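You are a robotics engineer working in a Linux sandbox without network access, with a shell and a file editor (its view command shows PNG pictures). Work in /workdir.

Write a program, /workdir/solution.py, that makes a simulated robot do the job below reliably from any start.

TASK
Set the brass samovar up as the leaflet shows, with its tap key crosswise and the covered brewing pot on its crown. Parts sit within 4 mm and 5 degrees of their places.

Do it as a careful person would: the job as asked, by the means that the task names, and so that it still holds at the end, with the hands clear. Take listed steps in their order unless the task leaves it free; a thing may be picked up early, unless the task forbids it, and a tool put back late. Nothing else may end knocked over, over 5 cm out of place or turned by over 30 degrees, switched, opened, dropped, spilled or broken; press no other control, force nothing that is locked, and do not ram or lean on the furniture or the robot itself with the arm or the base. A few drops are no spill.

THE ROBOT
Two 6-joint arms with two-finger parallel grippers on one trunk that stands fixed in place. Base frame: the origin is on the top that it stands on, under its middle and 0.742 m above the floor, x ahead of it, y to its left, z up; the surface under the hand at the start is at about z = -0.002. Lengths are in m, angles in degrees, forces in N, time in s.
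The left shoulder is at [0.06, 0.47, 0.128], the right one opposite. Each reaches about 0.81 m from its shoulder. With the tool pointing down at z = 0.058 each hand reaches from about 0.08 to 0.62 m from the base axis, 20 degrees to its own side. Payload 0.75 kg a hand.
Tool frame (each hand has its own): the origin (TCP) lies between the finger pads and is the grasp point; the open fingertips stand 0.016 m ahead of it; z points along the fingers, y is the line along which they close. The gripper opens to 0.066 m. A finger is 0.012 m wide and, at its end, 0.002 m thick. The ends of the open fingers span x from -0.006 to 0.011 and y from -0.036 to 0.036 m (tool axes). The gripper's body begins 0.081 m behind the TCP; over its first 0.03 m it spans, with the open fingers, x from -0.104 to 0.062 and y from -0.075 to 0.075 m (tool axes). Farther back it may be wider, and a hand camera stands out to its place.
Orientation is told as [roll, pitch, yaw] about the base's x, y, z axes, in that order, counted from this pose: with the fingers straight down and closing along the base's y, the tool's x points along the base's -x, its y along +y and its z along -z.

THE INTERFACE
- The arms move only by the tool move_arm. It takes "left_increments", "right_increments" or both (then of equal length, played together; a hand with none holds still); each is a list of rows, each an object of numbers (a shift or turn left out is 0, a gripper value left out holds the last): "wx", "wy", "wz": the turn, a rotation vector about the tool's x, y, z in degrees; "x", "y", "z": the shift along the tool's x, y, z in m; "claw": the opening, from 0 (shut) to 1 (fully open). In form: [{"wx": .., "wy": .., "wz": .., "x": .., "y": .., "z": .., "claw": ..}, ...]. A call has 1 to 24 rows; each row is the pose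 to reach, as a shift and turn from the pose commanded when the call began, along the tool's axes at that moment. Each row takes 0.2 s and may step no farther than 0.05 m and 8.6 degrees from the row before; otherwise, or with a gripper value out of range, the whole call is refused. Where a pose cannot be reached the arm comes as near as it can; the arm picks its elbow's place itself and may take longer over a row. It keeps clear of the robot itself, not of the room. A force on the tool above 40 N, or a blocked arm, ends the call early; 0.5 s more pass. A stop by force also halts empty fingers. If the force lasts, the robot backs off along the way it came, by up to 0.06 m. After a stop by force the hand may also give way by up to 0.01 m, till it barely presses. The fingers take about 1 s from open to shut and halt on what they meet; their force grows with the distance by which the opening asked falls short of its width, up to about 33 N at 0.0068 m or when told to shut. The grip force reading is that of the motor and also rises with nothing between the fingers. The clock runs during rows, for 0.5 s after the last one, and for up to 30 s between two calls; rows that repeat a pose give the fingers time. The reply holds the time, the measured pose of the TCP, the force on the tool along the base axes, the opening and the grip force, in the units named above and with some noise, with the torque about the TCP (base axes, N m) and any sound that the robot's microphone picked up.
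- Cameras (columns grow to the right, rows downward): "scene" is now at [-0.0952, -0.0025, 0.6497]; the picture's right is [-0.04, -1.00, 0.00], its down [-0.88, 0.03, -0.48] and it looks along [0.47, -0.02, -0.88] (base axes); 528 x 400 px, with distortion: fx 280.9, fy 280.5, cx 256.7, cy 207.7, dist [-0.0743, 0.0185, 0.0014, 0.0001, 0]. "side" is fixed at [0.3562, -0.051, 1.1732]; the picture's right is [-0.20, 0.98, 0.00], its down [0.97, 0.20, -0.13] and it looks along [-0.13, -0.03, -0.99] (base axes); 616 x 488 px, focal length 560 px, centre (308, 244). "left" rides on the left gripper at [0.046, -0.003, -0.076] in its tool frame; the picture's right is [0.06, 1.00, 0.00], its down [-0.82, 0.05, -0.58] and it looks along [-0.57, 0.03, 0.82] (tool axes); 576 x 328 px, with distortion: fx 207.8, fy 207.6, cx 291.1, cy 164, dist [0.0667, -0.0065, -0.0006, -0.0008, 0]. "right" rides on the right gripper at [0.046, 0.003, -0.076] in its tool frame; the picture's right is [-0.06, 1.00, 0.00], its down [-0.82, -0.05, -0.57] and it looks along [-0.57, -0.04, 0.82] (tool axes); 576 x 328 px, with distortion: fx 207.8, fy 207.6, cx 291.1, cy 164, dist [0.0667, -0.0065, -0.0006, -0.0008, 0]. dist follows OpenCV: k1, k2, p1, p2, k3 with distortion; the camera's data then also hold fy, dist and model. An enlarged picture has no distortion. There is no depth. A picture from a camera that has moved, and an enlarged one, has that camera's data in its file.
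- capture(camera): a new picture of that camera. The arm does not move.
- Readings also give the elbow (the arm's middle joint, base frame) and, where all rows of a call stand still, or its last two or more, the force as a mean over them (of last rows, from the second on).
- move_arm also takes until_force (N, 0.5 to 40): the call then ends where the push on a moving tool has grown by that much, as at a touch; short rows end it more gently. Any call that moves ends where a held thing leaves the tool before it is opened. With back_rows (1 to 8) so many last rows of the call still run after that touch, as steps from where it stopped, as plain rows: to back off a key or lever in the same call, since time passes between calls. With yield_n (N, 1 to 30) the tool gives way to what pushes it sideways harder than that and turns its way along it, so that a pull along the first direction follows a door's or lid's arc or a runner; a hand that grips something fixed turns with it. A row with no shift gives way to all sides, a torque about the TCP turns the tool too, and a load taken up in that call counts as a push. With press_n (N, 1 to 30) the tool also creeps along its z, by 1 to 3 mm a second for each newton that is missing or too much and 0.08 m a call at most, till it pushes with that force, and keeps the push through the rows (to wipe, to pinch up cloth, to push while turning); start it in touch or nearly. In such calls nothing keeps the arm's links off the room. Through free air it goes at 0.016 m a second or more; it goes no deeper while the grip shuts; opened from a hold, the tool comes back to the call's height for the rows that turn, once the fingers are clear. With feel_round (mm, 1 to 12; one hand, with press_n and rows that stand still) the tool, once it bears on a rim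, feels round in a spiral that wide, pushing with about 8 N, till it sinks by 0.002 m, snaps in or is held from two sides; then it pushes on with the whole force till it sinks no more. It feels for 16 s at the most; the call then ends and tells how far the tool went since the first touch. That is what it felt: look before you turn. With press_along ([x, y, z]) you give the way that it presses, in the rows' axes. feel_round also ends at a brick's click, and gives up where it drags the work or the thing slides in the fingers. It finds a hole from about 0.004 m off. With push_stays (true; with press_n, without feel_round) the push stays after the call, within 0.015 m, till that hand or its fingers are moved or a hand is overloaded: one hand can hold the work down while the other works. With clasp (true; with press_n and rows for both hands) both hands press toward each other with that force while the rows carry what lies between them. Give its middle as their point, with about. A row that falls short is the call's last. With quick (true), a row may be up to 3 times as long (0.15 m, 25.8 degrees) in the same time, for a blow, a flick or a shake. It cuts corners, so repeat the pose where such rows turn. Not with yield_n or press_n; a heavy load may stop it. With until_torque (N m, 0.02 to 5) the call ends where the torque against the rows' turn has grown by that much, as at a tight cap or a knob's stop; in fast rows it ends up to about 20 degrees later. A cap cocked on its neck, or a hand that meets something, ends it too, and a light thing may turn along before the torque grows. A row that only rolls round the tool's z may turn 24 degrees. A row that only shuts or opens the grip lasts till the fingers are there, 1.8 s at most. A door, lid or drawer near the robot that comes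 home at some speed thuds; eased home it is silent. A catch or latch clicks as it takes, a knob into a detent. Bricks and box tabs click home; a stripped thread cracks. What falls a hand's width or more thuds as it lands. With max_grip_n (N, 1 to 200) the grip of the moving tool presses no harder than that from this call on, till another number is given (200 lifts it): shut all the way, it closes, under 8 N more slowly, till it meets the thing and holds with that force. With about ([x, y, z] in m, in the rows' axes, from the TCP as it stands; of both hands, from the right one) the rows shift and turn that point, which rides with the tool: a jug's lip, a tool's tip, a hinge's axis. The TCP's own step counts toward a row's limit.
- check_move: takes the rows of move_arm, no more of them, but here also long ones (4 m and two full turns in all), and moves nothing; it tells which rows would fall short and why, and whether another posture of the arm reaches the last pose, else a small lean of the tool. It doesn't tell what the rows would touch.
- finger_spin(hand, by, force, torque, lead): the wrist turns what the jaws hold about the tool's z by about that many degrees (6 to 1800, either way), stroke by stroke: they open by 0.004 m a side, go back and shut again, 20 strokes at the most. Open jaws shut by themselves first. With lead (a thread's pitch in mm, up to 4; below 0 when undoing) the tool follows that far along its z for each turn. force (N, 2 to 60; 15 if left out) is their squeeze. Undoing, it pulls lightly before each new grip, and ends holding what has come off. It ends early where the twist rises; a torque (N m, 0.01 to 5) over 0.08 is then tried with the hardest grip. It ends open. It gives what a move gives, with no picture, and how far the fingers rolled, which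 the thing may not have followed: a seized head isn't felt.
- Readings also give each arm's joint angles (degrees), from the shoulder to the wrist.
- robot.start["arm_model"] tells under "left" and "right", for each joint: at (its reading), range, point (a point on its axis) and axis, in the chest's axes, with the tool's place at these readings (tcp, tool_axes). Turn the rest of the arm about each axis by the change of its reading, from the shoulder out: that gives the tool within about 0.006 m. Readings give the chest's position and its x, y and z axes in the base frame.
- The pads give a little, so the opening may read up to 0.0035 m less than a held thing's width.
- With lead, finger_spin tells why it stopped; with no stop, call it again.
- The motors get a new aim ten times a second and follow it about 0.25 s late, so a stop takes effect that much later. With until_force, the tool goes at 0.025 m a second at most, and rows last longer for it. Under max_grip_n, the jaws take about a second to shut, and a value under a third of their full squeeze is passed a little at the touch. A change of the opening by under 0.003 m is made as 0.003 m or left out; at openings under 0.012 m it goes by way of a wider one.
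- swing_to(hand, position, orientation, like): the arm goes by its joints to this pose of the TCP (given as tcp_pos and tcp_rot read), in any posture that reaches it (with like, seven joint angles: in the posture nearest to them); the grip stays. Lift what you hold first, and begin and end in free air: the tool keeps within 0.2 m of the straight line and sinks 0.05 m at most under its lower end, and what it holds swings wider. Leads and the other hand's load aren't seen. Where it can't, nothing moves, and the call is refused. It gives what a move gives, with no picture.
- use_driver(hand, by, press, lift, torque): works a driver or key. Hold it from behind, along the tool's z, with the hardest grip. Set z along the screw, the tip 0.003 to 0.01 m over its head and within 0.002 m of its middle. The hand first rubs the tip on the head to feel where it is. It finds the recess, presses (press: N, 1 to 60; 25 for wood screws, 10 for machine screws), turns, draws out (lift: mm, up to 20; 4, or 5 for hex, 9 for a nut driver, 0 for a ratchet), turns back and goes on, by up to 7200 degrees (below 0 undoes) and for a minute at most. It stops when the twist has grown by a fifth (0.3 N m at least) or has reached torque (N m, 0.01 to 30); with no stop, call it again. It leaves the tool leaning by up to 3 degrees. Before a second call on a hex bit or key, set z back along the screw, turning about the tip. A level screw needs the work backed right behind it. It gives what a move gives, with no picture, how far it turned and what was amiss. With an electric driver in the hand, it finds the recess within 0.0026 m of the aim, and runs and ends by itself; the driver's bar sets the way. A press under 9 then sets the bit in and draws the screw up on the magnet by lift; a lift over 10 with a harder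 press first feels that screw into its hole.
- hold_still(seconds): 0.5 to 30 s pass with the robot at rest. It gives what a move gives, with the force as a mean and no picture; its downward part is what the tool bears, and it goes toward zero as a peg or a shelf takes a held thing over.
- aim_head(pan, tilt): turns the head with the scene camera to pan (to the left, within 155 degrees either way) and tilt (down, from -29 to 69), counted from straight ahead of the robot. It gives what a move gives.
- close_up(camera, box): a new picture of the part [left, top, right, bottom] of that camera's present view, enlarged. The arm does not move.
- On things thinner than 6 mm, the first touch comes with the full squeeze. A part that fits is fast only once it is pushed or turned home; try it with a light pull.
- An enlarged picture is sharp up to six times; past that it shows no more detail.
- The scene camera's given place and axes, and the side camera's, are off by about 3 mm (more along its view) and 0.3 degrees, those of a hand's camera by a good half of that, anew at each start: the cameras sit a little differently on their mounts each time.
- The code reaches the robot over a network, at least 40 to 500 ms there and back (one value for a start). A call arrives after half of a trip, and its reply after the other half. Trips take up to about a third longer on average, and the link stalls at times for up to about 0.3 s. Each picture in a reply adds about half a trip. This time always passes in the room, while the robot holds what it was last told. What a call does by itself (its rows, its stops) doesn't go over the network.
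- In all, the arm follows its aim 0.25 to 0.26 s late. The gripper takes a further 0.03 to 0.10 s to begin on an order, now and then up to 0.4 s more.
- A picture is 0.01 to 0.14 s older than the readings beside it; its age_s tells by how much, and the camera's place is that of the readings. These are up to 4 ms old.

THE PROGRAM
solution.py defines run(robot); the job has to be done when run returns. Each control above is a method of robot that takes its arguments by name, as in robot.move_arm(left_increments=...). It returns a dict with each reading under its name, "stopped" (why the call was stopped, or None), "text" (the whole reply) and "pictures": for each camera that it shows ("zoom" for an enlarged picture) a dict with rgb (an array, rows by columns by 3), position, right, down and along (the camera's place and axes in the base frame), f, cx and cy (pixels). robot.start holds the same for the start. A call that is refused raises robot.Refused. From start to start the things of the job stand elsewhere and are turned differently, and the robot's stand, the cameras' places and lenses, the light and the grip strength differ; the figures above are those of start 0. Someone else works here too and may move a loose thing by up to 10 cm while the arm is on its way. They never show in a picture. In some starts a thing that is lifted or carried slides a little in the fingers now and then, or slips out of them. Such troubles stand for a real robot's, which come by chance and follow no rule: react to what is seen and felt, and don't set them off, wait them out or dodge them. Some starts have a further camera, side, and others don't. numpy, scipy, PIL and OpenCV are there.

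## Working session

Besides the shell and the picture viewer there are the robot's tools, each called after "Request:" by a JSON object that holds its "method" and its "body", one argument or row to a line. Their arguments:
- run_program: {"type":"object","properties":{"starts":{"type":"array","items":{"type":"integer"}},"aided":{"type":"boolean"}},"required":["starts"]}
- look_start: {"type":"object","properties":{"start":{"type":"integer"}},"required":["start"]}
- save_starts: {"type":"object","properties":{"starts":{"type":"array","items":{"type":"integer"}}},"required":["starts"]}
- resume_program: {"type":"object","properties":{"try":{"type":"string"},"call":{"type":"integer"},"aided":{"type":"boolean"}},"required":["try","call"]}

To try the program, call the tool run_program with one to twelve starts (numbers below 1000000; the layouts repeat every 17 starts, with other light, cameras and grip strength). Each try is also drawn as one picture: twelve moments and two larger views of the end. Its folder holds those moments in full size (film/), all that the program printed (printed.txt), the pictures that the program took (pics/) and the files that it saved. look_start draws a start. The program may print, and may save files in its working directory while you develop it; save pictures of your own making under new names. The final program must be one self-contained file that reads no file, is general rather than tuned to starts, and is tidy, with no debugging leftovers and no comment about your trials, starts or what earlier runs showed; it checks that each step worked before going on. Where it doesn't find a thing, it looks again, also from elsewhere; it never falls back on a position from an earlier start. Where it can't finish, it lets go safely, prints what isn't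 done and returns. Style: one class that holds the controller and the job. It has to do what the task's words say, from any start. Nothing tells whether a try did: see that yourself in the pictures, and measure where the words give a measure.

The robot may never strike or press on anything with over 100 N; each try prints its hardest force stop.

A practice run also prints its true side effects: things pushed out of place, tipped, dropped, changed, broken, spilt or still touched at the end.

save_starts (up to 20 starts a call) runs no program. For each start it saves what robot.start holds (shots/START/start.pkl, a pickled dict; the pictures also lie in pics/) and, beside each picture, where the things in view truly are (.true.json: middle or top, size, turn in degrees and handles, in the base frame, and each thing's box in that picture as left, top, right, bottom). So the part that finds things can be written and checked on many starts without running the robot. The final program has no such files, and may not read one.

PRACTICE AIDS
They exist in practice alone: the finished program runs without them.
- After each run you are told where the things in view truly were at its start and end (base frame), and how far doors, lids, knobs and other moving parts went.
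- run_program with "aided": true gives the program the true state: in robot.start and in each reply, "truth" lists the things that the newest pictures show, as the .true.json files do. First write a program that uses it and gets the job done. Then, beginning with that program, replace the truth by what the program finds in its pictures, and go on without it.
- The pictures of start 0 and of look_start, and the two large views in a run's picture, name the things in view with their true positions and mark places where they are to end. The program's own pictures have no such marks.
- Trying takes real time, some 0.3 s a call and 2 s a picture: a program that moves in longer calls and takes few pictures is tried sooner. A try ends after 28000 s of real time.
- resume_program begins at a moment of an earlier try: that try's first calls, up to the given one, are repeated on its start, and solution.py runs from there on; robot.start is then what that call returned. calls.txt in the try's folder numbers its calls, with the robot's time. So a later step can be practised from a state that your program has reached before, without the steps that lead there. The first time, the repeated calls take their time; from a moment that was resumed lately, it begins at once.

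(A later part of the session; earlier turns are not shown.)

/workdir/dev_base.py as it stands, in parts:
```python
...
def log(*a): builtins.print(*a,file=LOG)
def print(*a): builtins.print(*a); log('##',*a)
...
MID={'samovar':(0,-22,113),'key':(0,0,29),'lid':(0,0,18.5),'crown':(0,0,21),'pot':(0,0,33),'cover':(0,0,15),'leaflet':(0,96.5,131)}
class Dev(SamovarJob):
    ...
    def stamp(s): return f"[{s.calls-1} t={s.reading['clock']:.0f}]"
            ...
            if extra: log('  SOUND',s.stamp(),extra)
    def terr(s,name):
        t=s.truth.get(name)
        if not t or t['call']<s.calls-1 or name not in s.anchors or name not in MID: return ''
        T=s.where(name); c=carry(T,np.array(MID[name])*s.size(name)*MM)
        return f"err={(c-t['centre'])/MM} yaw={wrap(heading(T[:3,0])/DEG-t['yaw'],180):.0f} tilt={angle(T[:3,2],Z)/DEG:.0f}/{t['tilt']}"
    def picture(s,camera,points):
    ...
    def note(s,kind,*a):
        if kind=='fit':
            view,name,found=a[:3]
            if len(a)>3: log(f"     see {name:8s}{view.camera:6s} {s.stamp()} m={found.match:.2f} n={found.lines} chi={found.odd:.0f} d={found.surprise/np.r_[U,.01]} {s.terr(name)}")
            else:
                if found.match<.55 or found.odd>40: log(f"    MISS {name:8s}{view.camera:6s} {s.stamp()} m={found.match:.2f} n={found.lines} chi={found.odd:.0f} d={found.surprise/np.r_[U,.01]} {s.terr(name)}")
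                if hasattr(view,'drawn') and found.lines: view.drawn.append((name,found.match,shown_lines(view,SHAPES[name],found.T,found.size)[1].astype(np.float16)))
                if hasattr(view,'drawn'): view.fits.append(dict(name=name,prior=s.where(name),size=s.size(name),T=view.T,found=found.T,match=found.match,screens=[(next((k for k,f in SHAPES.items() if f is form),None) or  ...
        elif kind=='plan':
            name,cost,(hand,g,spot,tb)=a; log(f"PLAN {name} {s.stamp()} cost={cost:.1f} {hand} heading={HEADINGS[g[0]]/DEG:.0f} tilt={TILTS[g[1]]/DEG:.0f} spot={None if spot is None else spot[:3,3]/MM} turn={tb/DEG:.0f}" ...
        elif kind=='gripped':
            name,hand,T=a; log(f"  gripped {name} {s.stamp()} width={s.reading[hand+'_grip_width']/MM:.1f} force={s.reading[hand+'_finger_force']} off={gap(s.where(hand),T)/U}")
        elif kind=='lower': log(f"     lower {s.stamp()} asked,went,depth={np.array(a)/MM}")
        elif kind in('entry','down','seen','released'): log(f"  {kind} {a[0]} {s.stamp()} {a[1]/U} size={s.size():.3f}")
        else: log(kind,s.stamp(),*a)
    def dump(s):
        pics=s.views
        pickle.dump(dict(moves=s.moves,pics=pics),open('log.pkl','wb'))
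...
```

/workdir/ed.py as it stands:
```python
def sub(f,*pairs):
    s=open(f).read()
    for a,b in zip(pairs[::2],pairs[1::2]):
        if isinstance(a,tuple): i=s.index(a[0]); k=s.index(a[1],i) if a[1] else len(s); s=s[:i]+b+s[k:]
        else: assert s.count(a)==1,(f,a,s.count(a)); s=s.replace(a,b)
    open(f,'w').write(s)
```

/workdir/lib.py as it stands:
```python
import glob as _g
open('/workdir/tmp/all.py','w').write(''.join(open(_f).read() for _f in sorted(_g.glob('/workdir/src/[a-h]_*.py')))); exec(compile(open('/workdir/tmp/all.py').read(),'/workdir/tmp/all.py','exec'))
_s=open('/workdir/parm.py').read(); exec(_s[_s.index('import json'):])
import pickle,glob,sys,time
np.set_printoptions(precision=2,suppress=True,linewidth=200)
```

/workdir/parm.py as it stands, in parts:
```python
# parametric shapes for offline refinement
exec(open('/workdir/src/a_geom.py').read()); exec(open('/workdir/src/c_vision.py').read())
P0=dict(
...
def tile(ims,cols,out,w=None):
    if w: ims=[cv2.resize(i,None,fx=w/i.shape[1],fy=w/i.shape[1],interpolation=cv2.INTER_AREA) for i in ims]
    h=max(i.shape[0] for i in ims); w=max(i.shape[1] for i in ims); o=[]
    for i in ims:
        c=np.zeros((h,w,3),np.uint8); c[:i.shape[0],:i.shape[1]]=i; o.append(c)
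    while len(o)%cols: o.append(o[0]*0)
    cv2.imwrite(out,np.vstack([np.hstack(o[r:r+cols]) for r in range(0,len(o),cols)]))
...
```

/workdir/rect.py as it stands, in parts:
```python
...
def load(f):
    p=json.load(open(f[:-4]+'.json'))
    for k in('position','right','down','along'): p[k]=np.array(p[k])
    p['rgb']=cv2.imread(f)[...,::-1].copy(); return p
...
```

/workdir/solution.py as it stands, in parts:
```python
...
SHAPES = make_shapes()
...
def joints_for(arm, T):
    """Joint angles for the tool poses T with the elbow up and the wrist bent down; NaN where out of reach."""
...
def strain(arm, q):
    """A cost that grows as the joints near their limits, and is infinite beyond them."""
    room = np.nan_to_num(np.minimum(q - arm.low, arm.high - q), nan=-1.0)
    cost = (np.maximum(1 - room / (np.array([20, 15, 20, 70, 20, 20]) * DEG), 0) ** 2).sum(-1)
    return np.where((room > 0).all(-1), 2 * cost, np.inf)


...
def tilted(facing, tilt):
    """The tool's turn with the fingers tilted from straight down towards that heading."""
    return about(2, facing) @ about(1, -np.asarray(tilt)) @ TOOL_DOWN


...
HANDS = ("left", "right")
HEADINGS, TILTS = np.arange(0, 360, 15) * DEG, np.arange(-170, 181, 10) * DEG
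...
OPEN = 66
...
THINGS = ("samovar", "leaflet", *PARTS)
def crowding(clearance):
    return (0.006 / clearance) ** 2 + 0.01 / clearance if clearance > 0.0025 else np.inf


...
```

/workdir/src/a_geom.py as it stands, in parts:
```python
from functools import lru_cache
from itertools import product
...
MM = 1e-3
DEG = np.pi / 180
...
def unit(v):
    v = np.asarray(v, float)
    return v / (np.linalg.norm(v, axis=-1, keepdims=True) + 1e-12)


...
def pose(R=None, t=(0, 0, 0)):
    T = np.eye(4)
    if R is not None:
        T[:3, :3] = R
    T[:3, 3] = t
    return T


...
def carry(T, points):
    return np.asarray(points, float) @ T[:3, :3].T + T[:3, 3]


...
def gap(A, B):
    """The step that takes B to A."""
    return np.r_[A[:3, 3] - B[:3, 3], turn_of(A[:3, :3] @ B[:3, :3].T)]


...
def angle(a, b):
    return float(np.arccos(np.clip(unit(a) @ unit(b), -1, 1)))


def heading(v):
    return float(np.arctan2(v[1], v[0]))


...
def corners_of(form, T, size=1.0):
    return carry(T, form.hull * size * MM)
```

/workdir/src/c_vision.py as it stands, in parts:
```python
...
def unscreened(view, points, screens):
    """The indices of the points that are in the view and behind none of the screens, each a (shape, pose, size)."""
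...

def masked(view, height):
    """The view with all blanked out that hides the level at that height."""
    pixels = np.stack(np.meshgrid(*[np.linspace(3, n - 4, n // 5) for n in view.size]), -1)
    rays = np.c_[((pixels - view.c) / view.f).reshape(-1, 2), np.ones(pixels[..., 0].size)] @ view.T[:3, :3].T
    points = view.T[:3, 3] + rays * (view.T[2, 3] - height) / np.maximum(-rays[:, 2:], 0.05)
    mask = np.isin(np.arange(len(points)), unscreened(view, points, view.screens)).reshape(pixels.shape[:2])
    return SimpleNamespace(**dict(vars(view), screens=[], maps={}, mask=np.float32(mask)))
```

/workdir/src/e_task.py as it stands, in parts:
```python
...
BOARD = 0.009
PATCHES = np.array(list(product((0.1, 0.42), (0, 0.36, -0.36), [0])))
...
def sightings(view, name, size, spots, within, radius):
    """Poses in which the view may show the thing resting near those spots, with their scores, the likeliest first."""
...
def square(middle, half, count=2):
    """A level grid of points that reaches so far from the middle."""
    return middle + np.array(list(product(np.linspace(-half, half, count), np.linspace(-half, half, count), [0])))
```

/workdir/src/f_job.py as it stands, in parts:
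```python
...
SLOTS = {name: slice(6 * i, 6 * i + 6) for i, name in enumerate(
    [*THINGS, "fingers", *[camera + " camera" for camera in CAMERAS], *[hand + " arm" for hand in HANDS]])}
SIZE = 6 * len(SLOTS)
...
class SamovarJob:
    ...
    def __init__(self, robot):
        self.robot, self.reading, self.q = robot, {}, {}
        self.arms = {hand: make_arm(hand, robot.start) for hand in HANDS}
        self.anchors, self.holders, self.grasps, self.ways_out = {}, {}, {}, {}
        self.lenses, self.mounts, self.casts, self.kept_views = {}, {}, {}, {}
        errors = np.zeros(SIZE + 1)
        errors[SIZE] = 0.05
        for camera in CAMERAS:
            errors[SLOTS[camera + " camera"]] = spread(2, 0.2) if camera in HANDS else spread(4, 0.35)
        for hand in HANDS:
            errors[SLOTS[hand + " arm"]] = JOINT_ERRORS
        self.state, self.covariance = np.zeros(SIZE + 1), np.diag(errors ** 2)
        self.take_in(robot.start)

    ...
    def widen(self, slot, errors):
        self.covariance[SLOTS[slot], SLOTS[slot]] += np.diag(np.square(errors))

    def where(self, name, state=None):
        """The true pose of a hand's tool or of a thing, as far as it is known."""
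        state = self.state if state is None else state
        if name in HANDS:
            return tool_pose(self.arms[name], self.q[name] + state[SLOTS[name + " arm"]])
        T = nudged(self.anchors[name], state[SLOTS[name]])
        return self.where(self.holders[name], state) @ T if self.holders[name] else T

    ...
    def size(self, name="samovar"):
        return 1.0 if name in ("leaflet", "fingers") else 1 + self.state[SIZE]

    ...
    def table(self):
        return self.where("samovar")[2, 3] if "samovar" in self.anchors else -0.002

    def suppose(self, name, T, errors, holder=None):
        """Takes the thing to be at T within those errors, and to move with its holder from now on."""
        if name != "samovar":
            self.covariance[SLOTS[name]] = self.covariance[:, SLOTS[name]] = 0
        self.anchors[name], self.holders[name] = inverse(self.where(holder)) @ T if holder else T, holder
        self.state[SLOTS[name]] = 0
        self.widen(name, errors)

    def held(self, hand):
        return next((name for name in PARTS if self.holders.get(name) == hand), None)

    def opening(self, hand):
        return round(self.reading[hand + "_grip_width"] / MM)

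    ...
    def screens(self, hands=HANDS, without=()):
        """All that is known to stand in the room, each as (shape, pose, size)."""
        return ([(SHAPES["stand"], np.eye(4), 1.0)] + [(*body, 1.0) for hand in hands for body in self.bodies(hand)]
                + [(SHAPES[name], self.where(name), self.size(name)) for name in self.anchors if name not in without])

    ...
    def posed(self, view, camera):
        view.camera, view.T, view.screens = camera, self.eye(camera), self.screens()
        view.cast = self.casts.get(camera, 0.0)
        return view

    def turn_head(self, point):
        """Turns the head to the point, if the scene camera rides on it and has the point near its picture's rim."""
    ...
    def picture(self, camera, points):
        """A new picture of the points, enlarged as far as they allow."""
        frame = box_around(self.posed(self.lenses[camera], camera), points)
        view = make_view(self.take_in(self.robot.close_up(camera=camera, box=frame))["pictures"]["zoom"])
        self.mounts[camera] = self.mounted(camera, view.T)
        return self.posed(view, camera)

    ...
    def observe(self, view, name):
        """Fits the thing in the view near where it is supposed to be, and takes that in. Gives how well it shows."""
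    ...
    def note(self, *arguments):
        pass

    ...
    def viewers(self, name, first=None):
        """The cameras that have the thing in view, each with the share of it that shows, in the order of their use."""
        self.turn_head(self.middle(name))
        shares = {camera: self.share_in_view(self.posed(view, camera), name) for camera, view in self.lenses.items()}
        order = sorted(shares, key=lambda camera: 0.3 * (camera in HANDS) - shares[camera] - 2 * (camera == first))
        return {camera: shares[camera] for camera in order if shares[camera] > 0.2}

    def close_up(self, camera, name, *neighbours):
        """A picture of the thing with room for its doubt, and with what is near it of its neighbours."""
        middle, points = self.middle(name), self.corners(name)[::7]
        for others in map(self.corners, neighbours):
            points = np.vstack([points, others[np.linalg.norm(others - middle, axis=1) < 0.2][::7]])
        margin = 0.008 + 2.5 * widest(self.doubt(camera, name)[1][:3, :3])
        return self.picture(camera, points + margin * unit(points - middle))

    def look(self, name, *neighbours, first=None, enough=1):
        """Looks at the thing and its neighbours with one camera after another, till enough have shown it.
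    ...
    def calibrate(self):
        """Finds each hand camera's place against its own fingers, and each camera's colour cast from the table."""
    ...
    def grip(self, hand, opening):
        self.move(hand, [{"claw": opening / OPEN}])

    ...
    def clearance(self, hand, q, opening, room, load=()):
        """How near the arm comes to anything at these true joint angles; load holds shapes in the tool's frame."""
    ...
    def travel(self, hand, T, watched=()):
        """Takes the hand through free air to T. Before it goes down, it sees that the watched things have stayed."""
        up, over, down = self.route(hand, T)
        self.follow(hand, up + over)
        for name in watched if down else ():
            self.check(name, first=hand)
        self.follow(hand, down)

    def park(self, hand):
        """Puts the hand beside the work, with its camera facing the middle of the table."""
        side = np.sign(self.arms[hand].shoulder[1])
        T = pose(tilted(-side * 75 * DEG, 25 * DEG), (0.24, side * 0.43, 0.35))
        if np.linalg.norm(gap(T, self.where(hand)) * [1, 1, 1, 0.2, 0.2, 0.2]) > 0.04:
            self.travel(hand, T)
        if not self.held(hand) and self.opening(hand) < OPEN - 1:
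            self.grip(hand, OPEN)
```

```bash
cd /workdir && cat > src/g_find.py <<'E'

    # ------------------------------------------------------------ finding

    def confirm(self, name, first=None, enough=1):
        """Looks for the thing at and ever farther about its supposed pose. If it is gone, it counts as missing."""
        for errors in (spread(0, 0), spread(3, 5, name not in PARTS), spread(8, 12, name not in PARTS)):
            self.widen(name, errors)
            shown, missed = self.look(name, first=first, enough=enough)
            if shown or not missed:
                return shown
        self.lose(name)
        return []

    def lose(self, name):
        self.missing[name] = [self.middle(name)]
        if name != "samovar":
            del self.anchors[name], self.holders[name]

    def check(self, name):
        """Gives up the step under way if the thing is no longer where it was."""
        before = self.middle(name)
        self.confirm(name)
        if name in self.missing or np.linalg.norm(self.middle(name) - before) > 0.012:
            raise RuntimeError(f"the {name} is no longer where it was")

    def others(self, name):
        """The screens but for the thing and what sits on it."""
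        return self.screens(without=[name, *[part for part in PARTS if self.holders.get(part) == name]])

    def examine(self, camera, name, T, spot):
        """Takes a close look at a sighting and keeps the attitude that suits all cameras best, if it is the thing."""
        points = corners_of(SHAPES[name], T, self.size(name))
        within = 0.015 + 0.15 * SHAPES[name].radius * MM
        views, poses = [self.picture(camera, points + within * unit(points - points.mean(0)))], []
        views[0].screens = self.others(name)
        for _, S in sightings(views[0], name, self.size(name), [spot], within, 50):
            if len(poses) < 4 and all(np.linalg.norm(gap(S, other)[3:]) > 35 * DEG for other in poses):
                poses.append(S)
        known = deepcopy((self.state, self.covariance, self.anchors, self.holders))

        def trial(S):
            self.state, self.covariance, self.anchors, self.holders = deepcopy(known)
            errors = spread(10, 10, upright=name not in PARTS)
            errors[2] = 0.006 * (name != "samovar")
            self.suppose(name, S, errors)
            return sum(self.observe(view, name) for view in views)

        matches = [trial(S) for S in poses]
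        self.note("examined", name, camera, spot, matches)
        if max(matches, default=0) < 0.7:
            self.state, self.covariance, self.anchors, self.holders = known
            return False
        trial(poses[np.argmax(matches)])
        views += [self.close_up(other, name) for other in self.viewers(name) if other != camera]
        trial(max((S for S, match in zip(poses, matches) if match > max(matches) - 0.15), key=trial))
        return True

    def scan(self, camera, name, patches):
        """Seeks the thing on the patches of the table that lie about those points. Gives whether it is there."""
        form, found = SHAPES[name], []
        level, margin = self.table() + BOARD / 2 * (name != "samovar"), 0.05 if form.radius < 100 else 0.2
        for x, y, _ in patches:
            middle, label = np.array([x, y, level]), (camera, x, y, margin)
            spots = square(middle, 0.135, 4)
            if label not in self.kept_views:
                if camera == "scene":
                    self.turn_head(middle)
                view = self.posed(self.lenses[camera], camera)
                if len(unscreened(view, spots + margin * Z, self.others(name))) < 2:
                    continue
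                frame = np.vstack([square(middle, 0.18 + margin), square(middle + margin * Z, 0.18)])
                self.kept_views[label] = self.picture(camera, frame)
            view = masked(self.kept_views[label], self.others(name), level + 0.3 * margin)
            found += sightings(view, name, self.size(name), spots, 0.06, 30)
        tried = []
        for score, T in sorted(found, key=lambda sighting: -sighting[0]):
            spot = np.r_[carry(T, form.middle * self.size(name) * MM)[:2], level]
            if score > 0.06 and len(tried) < 3 and all(np.linalg.norm(spot - other) > 0.04 for other in tried):
                tried.append(spot)
                self.turn_head(spot)
                if self.examine(camera, name, T, spot):
                    return True
        return False

    def outlooks(self, near, thorough):
        """Yields cameras and the patches to seek on: with the arms as they stand, parked, and at last over the table."""
        yield from product(self.lenses, [near])
        self.park(*HANDS)
        yield from product(self.lenses, [PATCHES])
        for patch, hand in product([*near, *PATCHES], HANDS) if thorough else ():
            if self.hover(hand, patch):
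                yield hand, [patch]
                yield "scene", [self.where(hand)[:3, 3], self.arms[hand].shoulder + 0.25 * X]
                self.park(hand)

    def locate(self, name, needed=True):
        """Sees the thing where it was, or else finds it anew."""
        if name in self.anchors and name not in self.missing:
            self.confirm(name, enough=1 + needed)
        if name in self.missing:
            if any(self.scan(camera, name, patches) for camera, patches in self.outlooks(self.missing[name], needed)):
                self.note("found", name)
                del self.missing[name]
            elif needed:
                raise RuntimeError(f"the {name} is nowhere to be seen")
            elif name not in PARTS:
                del self.missing[name]
E
python - <<'E'
from ed import sub
sub('src/a_geom.py',"from functools","from copy import deepcopy\nfrom functools")
sub('src/c_vision.py','def masked(view, height):\n    """The view with all blanked out that hides the level at that height."""','def masked(view, screens, height):\n    """The view, blank wherever the screens hide the level at that height."""',"unscreened(view, points, view.screens)).reshape","unscreened(view, points, screens)).reshape")
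sub('src/g_find.py','''                yield "scene", [self.where(hand)[:3, 3], self.arms[hand].shoulder + 0.25 * X]
''','''                yield "scene", near or [self.arms[hand].shoulder + 0.25 * X]
''')
sub('src/f_job.py',"        errors[SIZE] = 0.05\n","        errors[SIZE], errors[SLOTS[\"samovar\"]][2] = 0.05, 0.006\n",
"        errors = np.zeros(SIZE + 1)\n","        self.missing = {name: [] for name in THINGS}\n        errors = np.zeros(SIZE + 1)\n",
"            self.check(name, first=hand)\n","            self.check(name)\n",
('    def park(',None),'''    def park(self, *hands):
        """Puts the hands beside the work, with their cameras facing the middle of the table."""
        for hand in hands:
            side = np.sign(self.arms[hand].shoulder[1])
            T = pose(tilted(-side * 75 * DEG, 25 * DEG), (0.24, side * 0.43, 0.35))
            if np.linalg.norm(gap(T, self.where(hand)) * [1, 1, 1, 0.2, 0.2, 0.2]) > 0.04:
                self.travel(hand, T)
            if not self.held(hand) and self.opening(hand) < OPEN - 1:
                self.grip(hand, OPEN)

    def hover(self, hand, point):
        """Holds the hand's camera high over the point. Gives whether it can."""
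        arm, room = self.arms[hand], self.room(hand)
        poses = np.array([pose(tilted(facing, tilt * DEG), point * [1, 1, 0]) @ pose(None, (0.05, 0, -0.37))
                          for facing, tilt in product(HEADINGS, range(0, 41, 10))])
        costs = [strain(arm, q) + crowding(self.clearance(hand, q, OPEN, room) - 0.03) if strain(arm, q) < np.inf else np.inf
                 for q in joints_for(arm, poses)]
        if min(costs) < np.inf:
            self.travel(hand, poses[np.argmin(costs)])
        return min(costs) < np.inf
''')
sub('dev_base.py',"        elif kind=='lower'","""        elif kind=='examined': log(f"   examined {a[0]} {a[1]} {s.stamp()} {a[2]/MM}",' '.join(f'{m:.2f}' for m in a[3]))
        elif kind=='found':
            T=s.where(a[0]); log(f"FOUND {a[0]} {s.stamp()} at {carry(T,np.array(MID.get(a[0],(0,0,0)))*s.size(a[0])*MM)/MM} yaw={heading(T[:3,0])/DEG:.0f} tilt={angle(T[:3,2],Z)/DEG:.0f} size={s.size():.3f} {s.terr(a[0],99)}")
        elif kind=='lower'""","def terr(s,name):","def terr(s,name,age=1):","t['call']<s.calls-1 or","t['call']<s.calls-age or","t['yaw'],180)","t['yaw'],360 if name in('pot','samovar') else 180)",
"if found.match<.55 or found.odd>40: log","if name not in s.missing and (found.match<.6 or found.odd>40): log")
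E
cat > exp8.py <<'E'
def run(robot):
    j=Dev(robot)
    try:
        j.calibrate()
        for n in THINGS: j.locate(n,n!='peg')
    except Exception: log(traceback.format_exc()); print('crash')
    log('cpu',time.process_time(),'pics',len(j.views))
    j.dump()
E
cat src/[a-h]_*.py dev_base.py exp8.py > solution.py; python -c "import solution"
```

```text
(no output)
```

Request:
{"method": "run_program", "body": {
  "starts": [0,1,6,7],
  "aided": true
}}

```text
start 0: the program ran to its end; ended at 139 s after 60 calls; force stops 0; side effects: none; picture: runs/013_start0/film.png
truly, at the start (base frame, m): brass charcoal samovar middle [0.213, 0.026, 0.117], turned -92.0 degrees; brass tap key middle [0.203, 0.272, 0.038], turned -163.0 degrees; samovar ring lid middle [0.369, 0.289, 0.027], turned 109.0 degrees; samovar crown middle [0.067, -0.247, 0.024], turned 35.0 degrees; small brewing pot middle [0.245, -0.332, 0.041], turned 136.0 degrees; brewing pot cover middle [0.337, -0.159, 0.014], turned 65.0 degrees; samovar lid board middle [0.292, 0.306, 0.015], turned -120.0 degrees; teapot board middle [0.217, -0.281, 0.002], turned -114.0 degrees; samovar leaflet middle [0.479, -0.339, 0.13], turned -97.0 degrees
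truly, at the end (base frame, m): brass charcoal samovar middle [0.213, 0.026, 0.117], turned -92.0 degrees; brass tap key middle [0.203, 0.272, 0.038], turned -163.0 degrees; samovar ring lid middle [0.369, 0.289, 0.027], turned 109.0 degrees; samovar crown middle [0.067, -0.247, 0.024], turned 35.0 degrees; small brewing pot middle [0.245, -0.332, 0.041], turned 136.0 degrees; brewing pot cover middle [0.337, -0.159, 0.014], turned 65.0 degrees; samovar leaflet middle [0.479, -0.339, 0.13], turned -97.0 degrees; samovar lid board middle [0.292, 0.306, 0.015], turned -120.0 degrees; teapot board middle [0.217, -0.281, 0.002], turned -114.0 degrees

start 1: the program ran to its end; ended at 117 s after 52 calls; force stops 0; side effects: none; picture: runs/013_start1/film.png
truly, at the start (base frame, m): brass charcoal samovar middle [0.311, 0.08, 0.101], turned -91.0 degrees; brass tap key middle [0.167, 0.134, 0.021], turned 147.0 degrees; samovar ring lid middle [0.346, 0.284, 0.02], turned -164.0 degrees; samovar crown middle [0.393, -0.107, 0.02], turned 112.0 degrees; small brewing pot middle [0.411, -0.292, 0.034], turned -9.0 degrees; brewing pot cover middle [0.246, -0.327, 0.014], turned 97.0 degrees; teapot board middle [0.335, -0.219, -0.002], turned -87.0 degrees; samovar lid board middle [0.298, 0.358, 0.009], turned -72.0 degrees; samovar leaflet middle [0.598, -0.165, 0.126], turned -87.0 degrees
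truly, at the end (base frame, m): brass charcoal samovar middle [0.311, 0.08, 0.101], turned -91.0 degrees; brass tap key middle [0.167, 0.134, 0.021], turned 147.0 degrees; samovar ring lid middle [0.346, 0.284, 0.02], turned -164.0 degrees; samovar crown middle [0.393, -0.107, 0.02], turned 112.0 degrees; small brewing pot middle [0.411, -0.292, 0.034], turned -9.0 degrees; brewing pot cover middle [0.246, -0.327, 0.014], turned 97.0 degrees; samovar lid board middle [0.298, 0.358, 0.009], turned -72.0 degrees; teapot board middle [0.335, -0.219, -0.002], turned -87.0 degrees

start 6: the program ran to its end; ended at 107 s after 44 calls; force stops 0; side effects: none; picture: runs/013_start6/film.png
truly, at the start (base frame, m): brass charcoal samovar middle [0.281, -0.009, 0.108], turned -78.0 degrees; brass tap key middle [0.359, 0.139, 0.004], turned 32.0 degrees; samovar ring lid middle [0.381, 0.293, 0.023], turned -71.0 degrees; samovar crown middle [0.145, -0.2, 0.022], turned 113.0 degrees; small brewing pot middle [0.296, -0.257, 0.038], turned -3.0 degrees; brewing pot cover middle [0.231, -0.382, 0.02], turned -63.0 degrees; samovar lid board middle [0.267, 0.248, 0.013], turned -77.0 degrees; teapot board middle [0.26, -0.288, 0.001], turned -77.0 degrees; samovar leaflet middle [0.553, -0.356, 0.129], turned -86.0 degrees
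truly, at the end (base frame, m): brass charcoal samovar middle [0.281, -0.009, 0.108], turned -78.0 degrees; brass tap key middle [0.359, 0.139, 0.004], turned 32.0 degrees; samovar ring lid middle [0.381, 0.293, 0.023], turned -71.0 degrees; samovar crown middle [0.145, -0.2, 0.022], turned 113.0 degrees; small brewing pot middle [0.296, -0.257, 0.038], turned -3.0 degrees; brewing pot cover middle [0.231, -0.382, 0.02], turned -63.0 degrees; teapot board middle [0.26, -0.288, 0.001], turned -77.0 degrees; samovar lid board middle [0.267, 0.248, 0.013], turned -77.0 degrees; samovar leaflet middle [0.553, -0.356, 0.129], turned -86.0 degrees

start 7: the program ran to its end; ended at 144 s after 57 calls; force stops 0; side effects: none; picture: runs/013_start7/film.png
truly, at the start (base frame, m): brass charcoal samovar middle [0.254, 0.002, 0.101], turned -81.0 degrees; brass tap key middle [0.061, 0.134, 0.022], turned -135.0 degrees; samovar ring lid middle [0.376, 0.277, 0.019], turned 115.0 degrees; samovar crown middle [0.19, -0.211, 0.023], turned 21.0 degrees; small brewing pot middle [0.317, -0.261, 0.034], turned -114.0 degrees; brewing pot cover middle [-0.019, -0.137, 0.009], turned -164.0 degrees; samovar lid board middle [0.278, 0.272, 0.01], turned -120.0 degrees; teapot board middle [0.258, -0.294, -0.001], turned -87.0 degrees; samovar leaflet middle [0.493, -0.317, 0.127], turned -93.0 degrees
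truly, at the end (base frame, m): brass charcoal samovar middle [0.254, 0.002, 0.101], turned -81.0 degrees; brass tap key middle [0.061, 0.134, 0.022], turned -135.0 degrees; samovar ring lid middle [0.376, 0.277, 0.019], turned 115.0 degrees; samovar crown middle [0.19, -0.211, 0.023], turned 21.0 degrees; small brewing pot middle [0.317, -0.261, 0.034], turned -114.0 degrees; brewing pot cover middle [-0.019, -0.137, 0.009], turned -164.0 degrees; teapot board middle [0.258, -0.294, -0.001], turned -87.0 degrees; samovar leaflet middle [0.493, -0.317, 0.127], turned -93.0 degrees; samovar lid board middle [0.278, 0.272, 0.01], turned -120.0 degrees
```

```bash
cd /workdir; for s in 0 1 6 7; do echo == $s; grep -v '     see' runs/013_start$s/log.txt | cut -c1-170; done
```

```text
== 0
   examined samovar scene [11 t=13] [273.1  20.3  -2. ] 0.00 0.00 0.00 0.00
   examined samovar scene [12 t=13] [224.9  28.9  -2. ] 0.00 0.00 0.00 0.00
   examined samovar scene [13 t=13] [263.5 230.9  -2. ] 0.00 0.00 0.00 0.00
   examined samovar right [20 t=13] [256.8 112.9  -2. ] 0.00 0.00 0.00 0.00
   examined samovar right [21 t=13] [208.5 108.3  -2. ] 0.00 0.00 0.00 0.00
   examined samovar right [22 t=13] [228.3 157.4  -2. ] 0.00 0.00 0.00 0.00
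   examined samovar left [29 t=13] [248.7  86.   -2. ] 0.00 0.00 0.00 0.78
FOUND samovar [32 t=13] at [213.4  26.8 124.9] yaw=-92 tilt=0 size=1.041 err=[0.4 0.8 7.9] yaw=-0 tilt=0/0
   examined leaflet scene [33 t=13] [ 450.3 -331.6   11.7] 0.98 0.00
FOUND leaflet [36 t=13] at [ 479.8 -337.9  133.4] yaw=-97 tilt=0 size=1.045 err=[0.8 1.1 3.4] yaw=-0 tilt=0/0
   examined lid scene [43 t=13] [374.2 290.1   9.2] 0.92 0.78 0.78 0.79
FOUND lid [46 t=13] at [369.7 285.5  34.8] yaw=109 tilt=0 size=1.047 err=[ 0.7 -3.5  7.8] yaw=0 tilt=0/0
   examined pot scene [47 t=13] [ 249.4 -330.7    7.4] 0.89 0.79 0.75 0.74
FOUND pot [49 t=13] at [ 247.7 -333.1   43.3] yaw=136 tilt=0 size=1.049 err=[ 2.7 -1.1  2.3] yaw=-0 tilt=0/0
   examined crown scene [50 t=13] [  69.7 -246.2    7.1] 0.91 0.00 0.00 0.00
FOUND crown [52 t=13] at [  69.4 -247.2   27. ] yaw=-1 tilt=10 size=1.049 err=[ 2.4 -0.2  3. ] yaw=-36 tilt=10/10
   examined cover scene [53 t=13] [ 335.  -156.3    7.2] 0.88 0.88 0.00 0.88
FOUND cover [55 t=13] at [ 336.9 -159.7   18.5] yaw=-124 tilt=0 size=1.048 err=[-0.1 -0.7  4.5] yaw=-9 tilt=0/0
   examined key scene [56 t=13] [206.9 272.3   8. ] 0.81 0.00 0.00 0.00
FOUND key [58 t=13] at [204.6 268.   45.3] yaw=17 tilt=0 size=1.049 err=[ 1.6 -4.   7.3] yaw=0 tilt=0/0
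   examined peg scene [59 t=13] [203.6 325.3   7.5] 0.98
FOUND peg [60 t=13] at [201.1 320.5  11.6] yaw=-0 tilt=0 size=1.049 
cpu 109.430543335 pics 56
== 1
   examined samovar scene [10 t=10] [334.5  77.8  -2. ] 0.00 0.00 0.00 0.00
   examined samovar scene [11 t=10] [287.2  77.2  -2. ] 0.00 0.00 0.00 0.00
   examined samovar right [18 t=10] [295.8 103.8  -2. ] 0.80 0.69 0.76 0.00
FOUND samovar [21 t=10] at [309.   80.9 100.6] yaw=-91 tilt=0 size=0.949 err=[-2.   0.9 -0.4] yaw=0 tilt=0/0
   examined leaflet scene [22 t=10] [ 552.9 -168.4   -2.1] 0.97 0.00
FOUND leaflet [24 t=10] at [ 597.1 -165.7  119.6] yaw=-86 tilt=0 size=0.950 err=[-0.9 -0.7 -6.4] yaw=1 tilt=0/0
   examined lid scene [31 t=10] [344.6 286.5  -5. ] 0.90 0.75 0.76 0.76
FOUND lid [33 t=10] at [344.7 279.7  20.2] yaw=16 tilt=1 size=0.946 err=[-1.3 -4.3  0.2] yaw=-0 tilt=1/0
   examined pot scene [34 t=10] [ 406.5 -290.8   -2.3] 0.79 0.89 0.75 0.69
FOUND pot [37 t=10] at [ 407.7 -296.1   32.4] yaw=-9 tilt=0 size=0.946 err=[-3.3 -4.1 -1.6] yaw=-0 tilt=0/0
   examined crown scene [38 t=10] [ 389.8 -104.7   -2.3] 0.00 0.83 0.00 0.00
FOUND crown [40 t=10] at [ 391.7 -110.9   18.3] yaw=-8 tilt=15 size=0.946 err=[-1.3 -3.9 -1.7] yaw=60 tilt=15/15
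   examined cover scene [41 t=10] [ 240.4 -323.7   -2.6] 0.90 0.90 0.00 0.00
FOUND cover [44 t=10] at [ 244.2 -330.6   12.8] yaw=-43 tilt=30 size=0.946 err=[-1.8 -3.6 -1.2] yaw=40 tilt=30/30
   examined key scene [45 t=10] [283.2  32.8  -2.2] 0.00 0.00 0.00 0.00
   examined key scene [46 t=10] [162.8 133.4  -2.2] 0.83 0.00 0.00 0.00
FOUND key [49 t=10] at [167.2 129.6  22.1] yaw=147 tilt=0 size=0.945 err=[ 0.2 -4.4  1.1] yaw=0 tilt=0/0
   examined peg scene [50 t=10] [297.2  44.4  -1.4] 0.00
   examined peg scene [51 t=10] [226.8 306.6  -1.4] 0.95
FOUND peg [52 t=10] at [230.7 301.7   2.6] yaw=0 tilt=0 size=0.945 
cpu 98.737217872 pics 49
== 6
   examined samovar scene [11 t=13] [309.8  -5.8  -2. ] 0.91 0.91 0.00 0.80
FOUND samovar [14 t=13] at [277.9  -5.7 116. ] yaw=-78 tilt=0 size=0.981 err=[-3.1  3.3  8. ] yaw=-0 tilt=0/0
   examined leaflet scene [15 t=13] [ 511.6 -353.7    9.6] 0.98 0.00
FOUND leaflet [18 t=13] at [ 547.9 -353.5  129.9] yaw=-86 tilt=0 size=0.984 err=[-5.1  2.5  0.9] yaw=-0 tilt=0/0
   examined lid scene [25 t=13] [378.8 294.7   6.9] 0.93 0.80 0.78 0.78
FOUND lid [27 t=13] at [378.6 292.3  28.7] yaw=109 tilt=9 size=0.983 err=[-2.4 -0.7  5.7] yaw=-0 tilt=9/9
   examined pot scene [28 t=13] [ 295.2 -255.     6.3] 0.93 0.80 0.75 0.75
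FOUND pot [30 t=13] at [ 291.1 -257.    39.3] yaw=-4 tilt=0 size=0.986 err=[-4.9 -0.   1.3] yaw=-1 tilt=0/0
   examined crown scene [31 t=13] [ 143.4 -194.7    4.6] 0.90 0.00 0.00 0.00
FOUND crown [33 t=13] at [ 141.  -200.1   24. ] yaw=-10 tilt=11 size=0.986 err=[-4.  -0.1  2. ] yaw=57 tilt=11/12
   examined cover scene [34 t=13] [ 230.4 -380.7    4.1] 0.88 0.88 0.00 0.88
FOUND cover [36 t=13] at [ 226.4 -381.4   22.2] yaw=-134 tilt=0 size=0.986 err=[-4.6  0.6  2.2] yaw=-71 tilt=0/0
   examined key scene [37 t=13] [247.7  36.5   4.6] 0.00 0.00 0.00 0.00
   examined key scene [38 t=13] [353.1 140.3   4.6] 0.80 0.00 0.00 0.00
FOUND key [40 t=13] at [355.4 137.5   7.8] yaw=32 tilt=101 size=0.986 err=[-3.6 -1.5  3.8] yaw=-0 tilt=101/101
   examined peg scene [41 t=13] [190.  203.3   5. ] 0.95
FOUND peg [44 t=13] at [188.  199.9  10.8] yaw=-0 tilt=0 size=0.987 
cpu 86.863274964 pics 40
== 7
   examined samovar scene [10 t=10] [251.1   9.1  -2. ] 0.87 0.84 0.00 0.00
FOUND samovar [13 t=10] at [255.8   2.7 104.2] yaw=-81 tilt=0 size=0.944 err=[1.8 0.7 3.2] yaw=0 tilt=0/0
   examined leaflet scene [14 t=10] [ 464.8 -307.6    2.1] 0.97 0.00 0.00
FOUND leaflet [17 t=10] at [ 493.7 -314.8  126.3] yaw=-93 tilt=0 size=0.944 err=[ 0.7  2.2 -0.7] yaw=0 tilt=0/0
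   examined lid scene [24 t=10] [373.6 274.3   1. ] 0.91 0.78 0.78 0.79
FOUND lid [27 t=10] at [373.8 277.9  20.6] yaw=115 tilt=8 size=0.946 err=[-2.2  0.9  1.6] yaw=0 tilt=8/8
   examined pot scene [28 t=10] [ -27.8 -132.5   -0.5] 0.00 0.00 0.00 0.00
   examined pot scene [29 t=10] [ 318.1 -259.4   -0.5] 0.76 0.73 0.75 0.76
FOUND pot [31 t=10] at [ 317.1 -259.7   34.3] yaw=-122 tilt=0 size=0.947 err=[0.1 1.3 0.3] yaw=-8 tilt=0/0
   examined crown scene [32 t=10] [ 191.6 -209.7   -1. ] 0.88 0.00 0.00 0.00
FOUND crown [35 t=10] at [ 189.7 -210.4   22.7] yaw=-0 tilt=0 size=0.947 err=[-0.3  0.6 -0.3] yaw=-21 tilt=0/0
   examined cover scene [36 t=10] [ -18.9 -136.    -1.6] 1.00 0.82 1.00 1.00
FOUND cover [38 t=10] at [ -19.3 -137.3    8.6] yaw=-0 tilt=0 size=0.947 err=[-0.3 -0.3 -0.4] yaw=-16 tilt=0/0
   examined key scene [39 t=10] [237.7 -44.9  -1.2] 0.00 0.00 0.00 0.00
   examined key scene [40 t=10] [394.4 220.8  -1.2] 0.00 0.00 0.00 0.00
   examined key scene [41 t=10] [198.2 262.1  -1.2] 0.00 0.00 0.00 0.00
   examined key right [48 t=10] [240.4 -23.8  -1.2] 0.00 0.00 0.00 0.00
   examined key right [49 t=10] [304.5 -34.3  -1.2] 0.00 0.00 0.00 0.00
   examined key right [50 t=10] [183.8 288.3  -1.2] 0.00 0.00 0.75 0.00
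FOUND key [53 t=10] at [211.5 314.7   8.9] yaw=-156 tilt=119 size=0.948 err=[150.5 180.7 -13.1] yaw=-21 tilt=119/0
   examined peg scene [54 t=10] [196.  289.4  -1.9] 0.92
FOUND peg [57 t=10] at [192.1 287.6   1.6] yaw=-1 tilt=0 size=0.948 
cpu 109.223849564 pics 54
```

```bash
cd /workdir && cat > show.py <<'E'
import pickle,sys,cv2,numpy as np
from lib import tile
# usage: show.py cols run:lo-hi[,lo-hi] ... [raw]
cols=int(sys.argv[1]); raw='raw' in sys.argv; ims=[]
for a in sys.argv[2:]:
    if a=='raw': continue
    run,rs=a.split(':'); run=run.replace('_','_start'); d=pickle.load(open(f'runs/{run}/log.pkl','rb'))
    rs=[(int(r.split('-')[0]),int(r.split('-')[-1])) for r in rs.split(',')]
    for p in d['pics']:
        if any(lo<=p['call']<=hi for lo,hi in rs):
            im=cv2.imdecode(p['jpg'],1)
            for i,(n,m,px) in enumerate({x[0]:x for x in p['drawn']}.values()):
                col=[(0,255,0),(255,0,255),(0,200,255),(255,255,0)][i%4]
                if not raw:
                    for u in px.astype(float): cv2.circle(im,tuple(int(x*16) for x in u),12,col,-1,cv2.LINE_AA,4)
                cv2.putText(im,f'{n} {m:.2f}',(3,32+16*i),0,.5,col,1)
            cv2.putText(im,f"{p['call']} {p['camera']}",(3,14),0,.5,(0,0,255),1); ims.append(im)
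tile(ims,cols,'tmp/show.png',w=min(640,1500//cols))
E
python show.py 3 013_7:50-53 013_0:56-58 013_6:38-39; grep -h 'see key' runs/013_start7/log.txt | tail -4;  grep -h 'see key' runs/013_start0/log.txt | tail -3
```

```text
     see key     right  [50 t=10] m=0.75 n=45 chi=16 d=[ 20.4  17.3  11.5 -11.5 -19.1 -12.4  -1.2] err=[150.5 180.7 -13.1] yaw=-21 tilt=119/0
     see key     right  [50 t=10] m=0.75 n=45 chi=16 d=[ 20.4  17.3  11.5 -11.5 -19.1 -12.4  -1.2] err=[150.5 180.7 -13.1] yaw=-21 tilt=119/0
     see key     right  [53 t=10] m=0.75 n=45 chi=16 d=[ 20.4  17.3  11.5 -11.5 -19.1 -12.4  -1.2] err=[150.5 180.7 -13.1] yaw=-21 tilt=119/0
     see key     right  [53 t=10] m=0.75 n=45 chi=16 d=[ 20.4  17.3  11.5 -11.5 -19.1 -12.4  -1.2] err=[150.5 180.7 -13.1] yaw=-21 tilt=119/0
     see key     scene  [58 t=13] m=0.81 n=214 chi=0 d=[ 0.9  0.6 -2.2 -0.1 -0.1 -3.   0.9] err=[ 4.3 -1.5  1.8] yaw=0 tilt=0/0
     see key     side   [58 t=13] m=0.83 n=167 chi=3 d=[-3.5 -1.1 -1.2  0.1  0.1  0.1  0.2] err=[ 2.  -4.   6.6] yaw=0 tilt=0/0
     see key     left   [58 t=13] m=0.89 n=220 chi=2 d=[-0.7 -0.5  0.3  0.1 -0.3  0.1  0. ] err=[ 1.6 -4.   7.3] yaw=0 tilt=0/0
```

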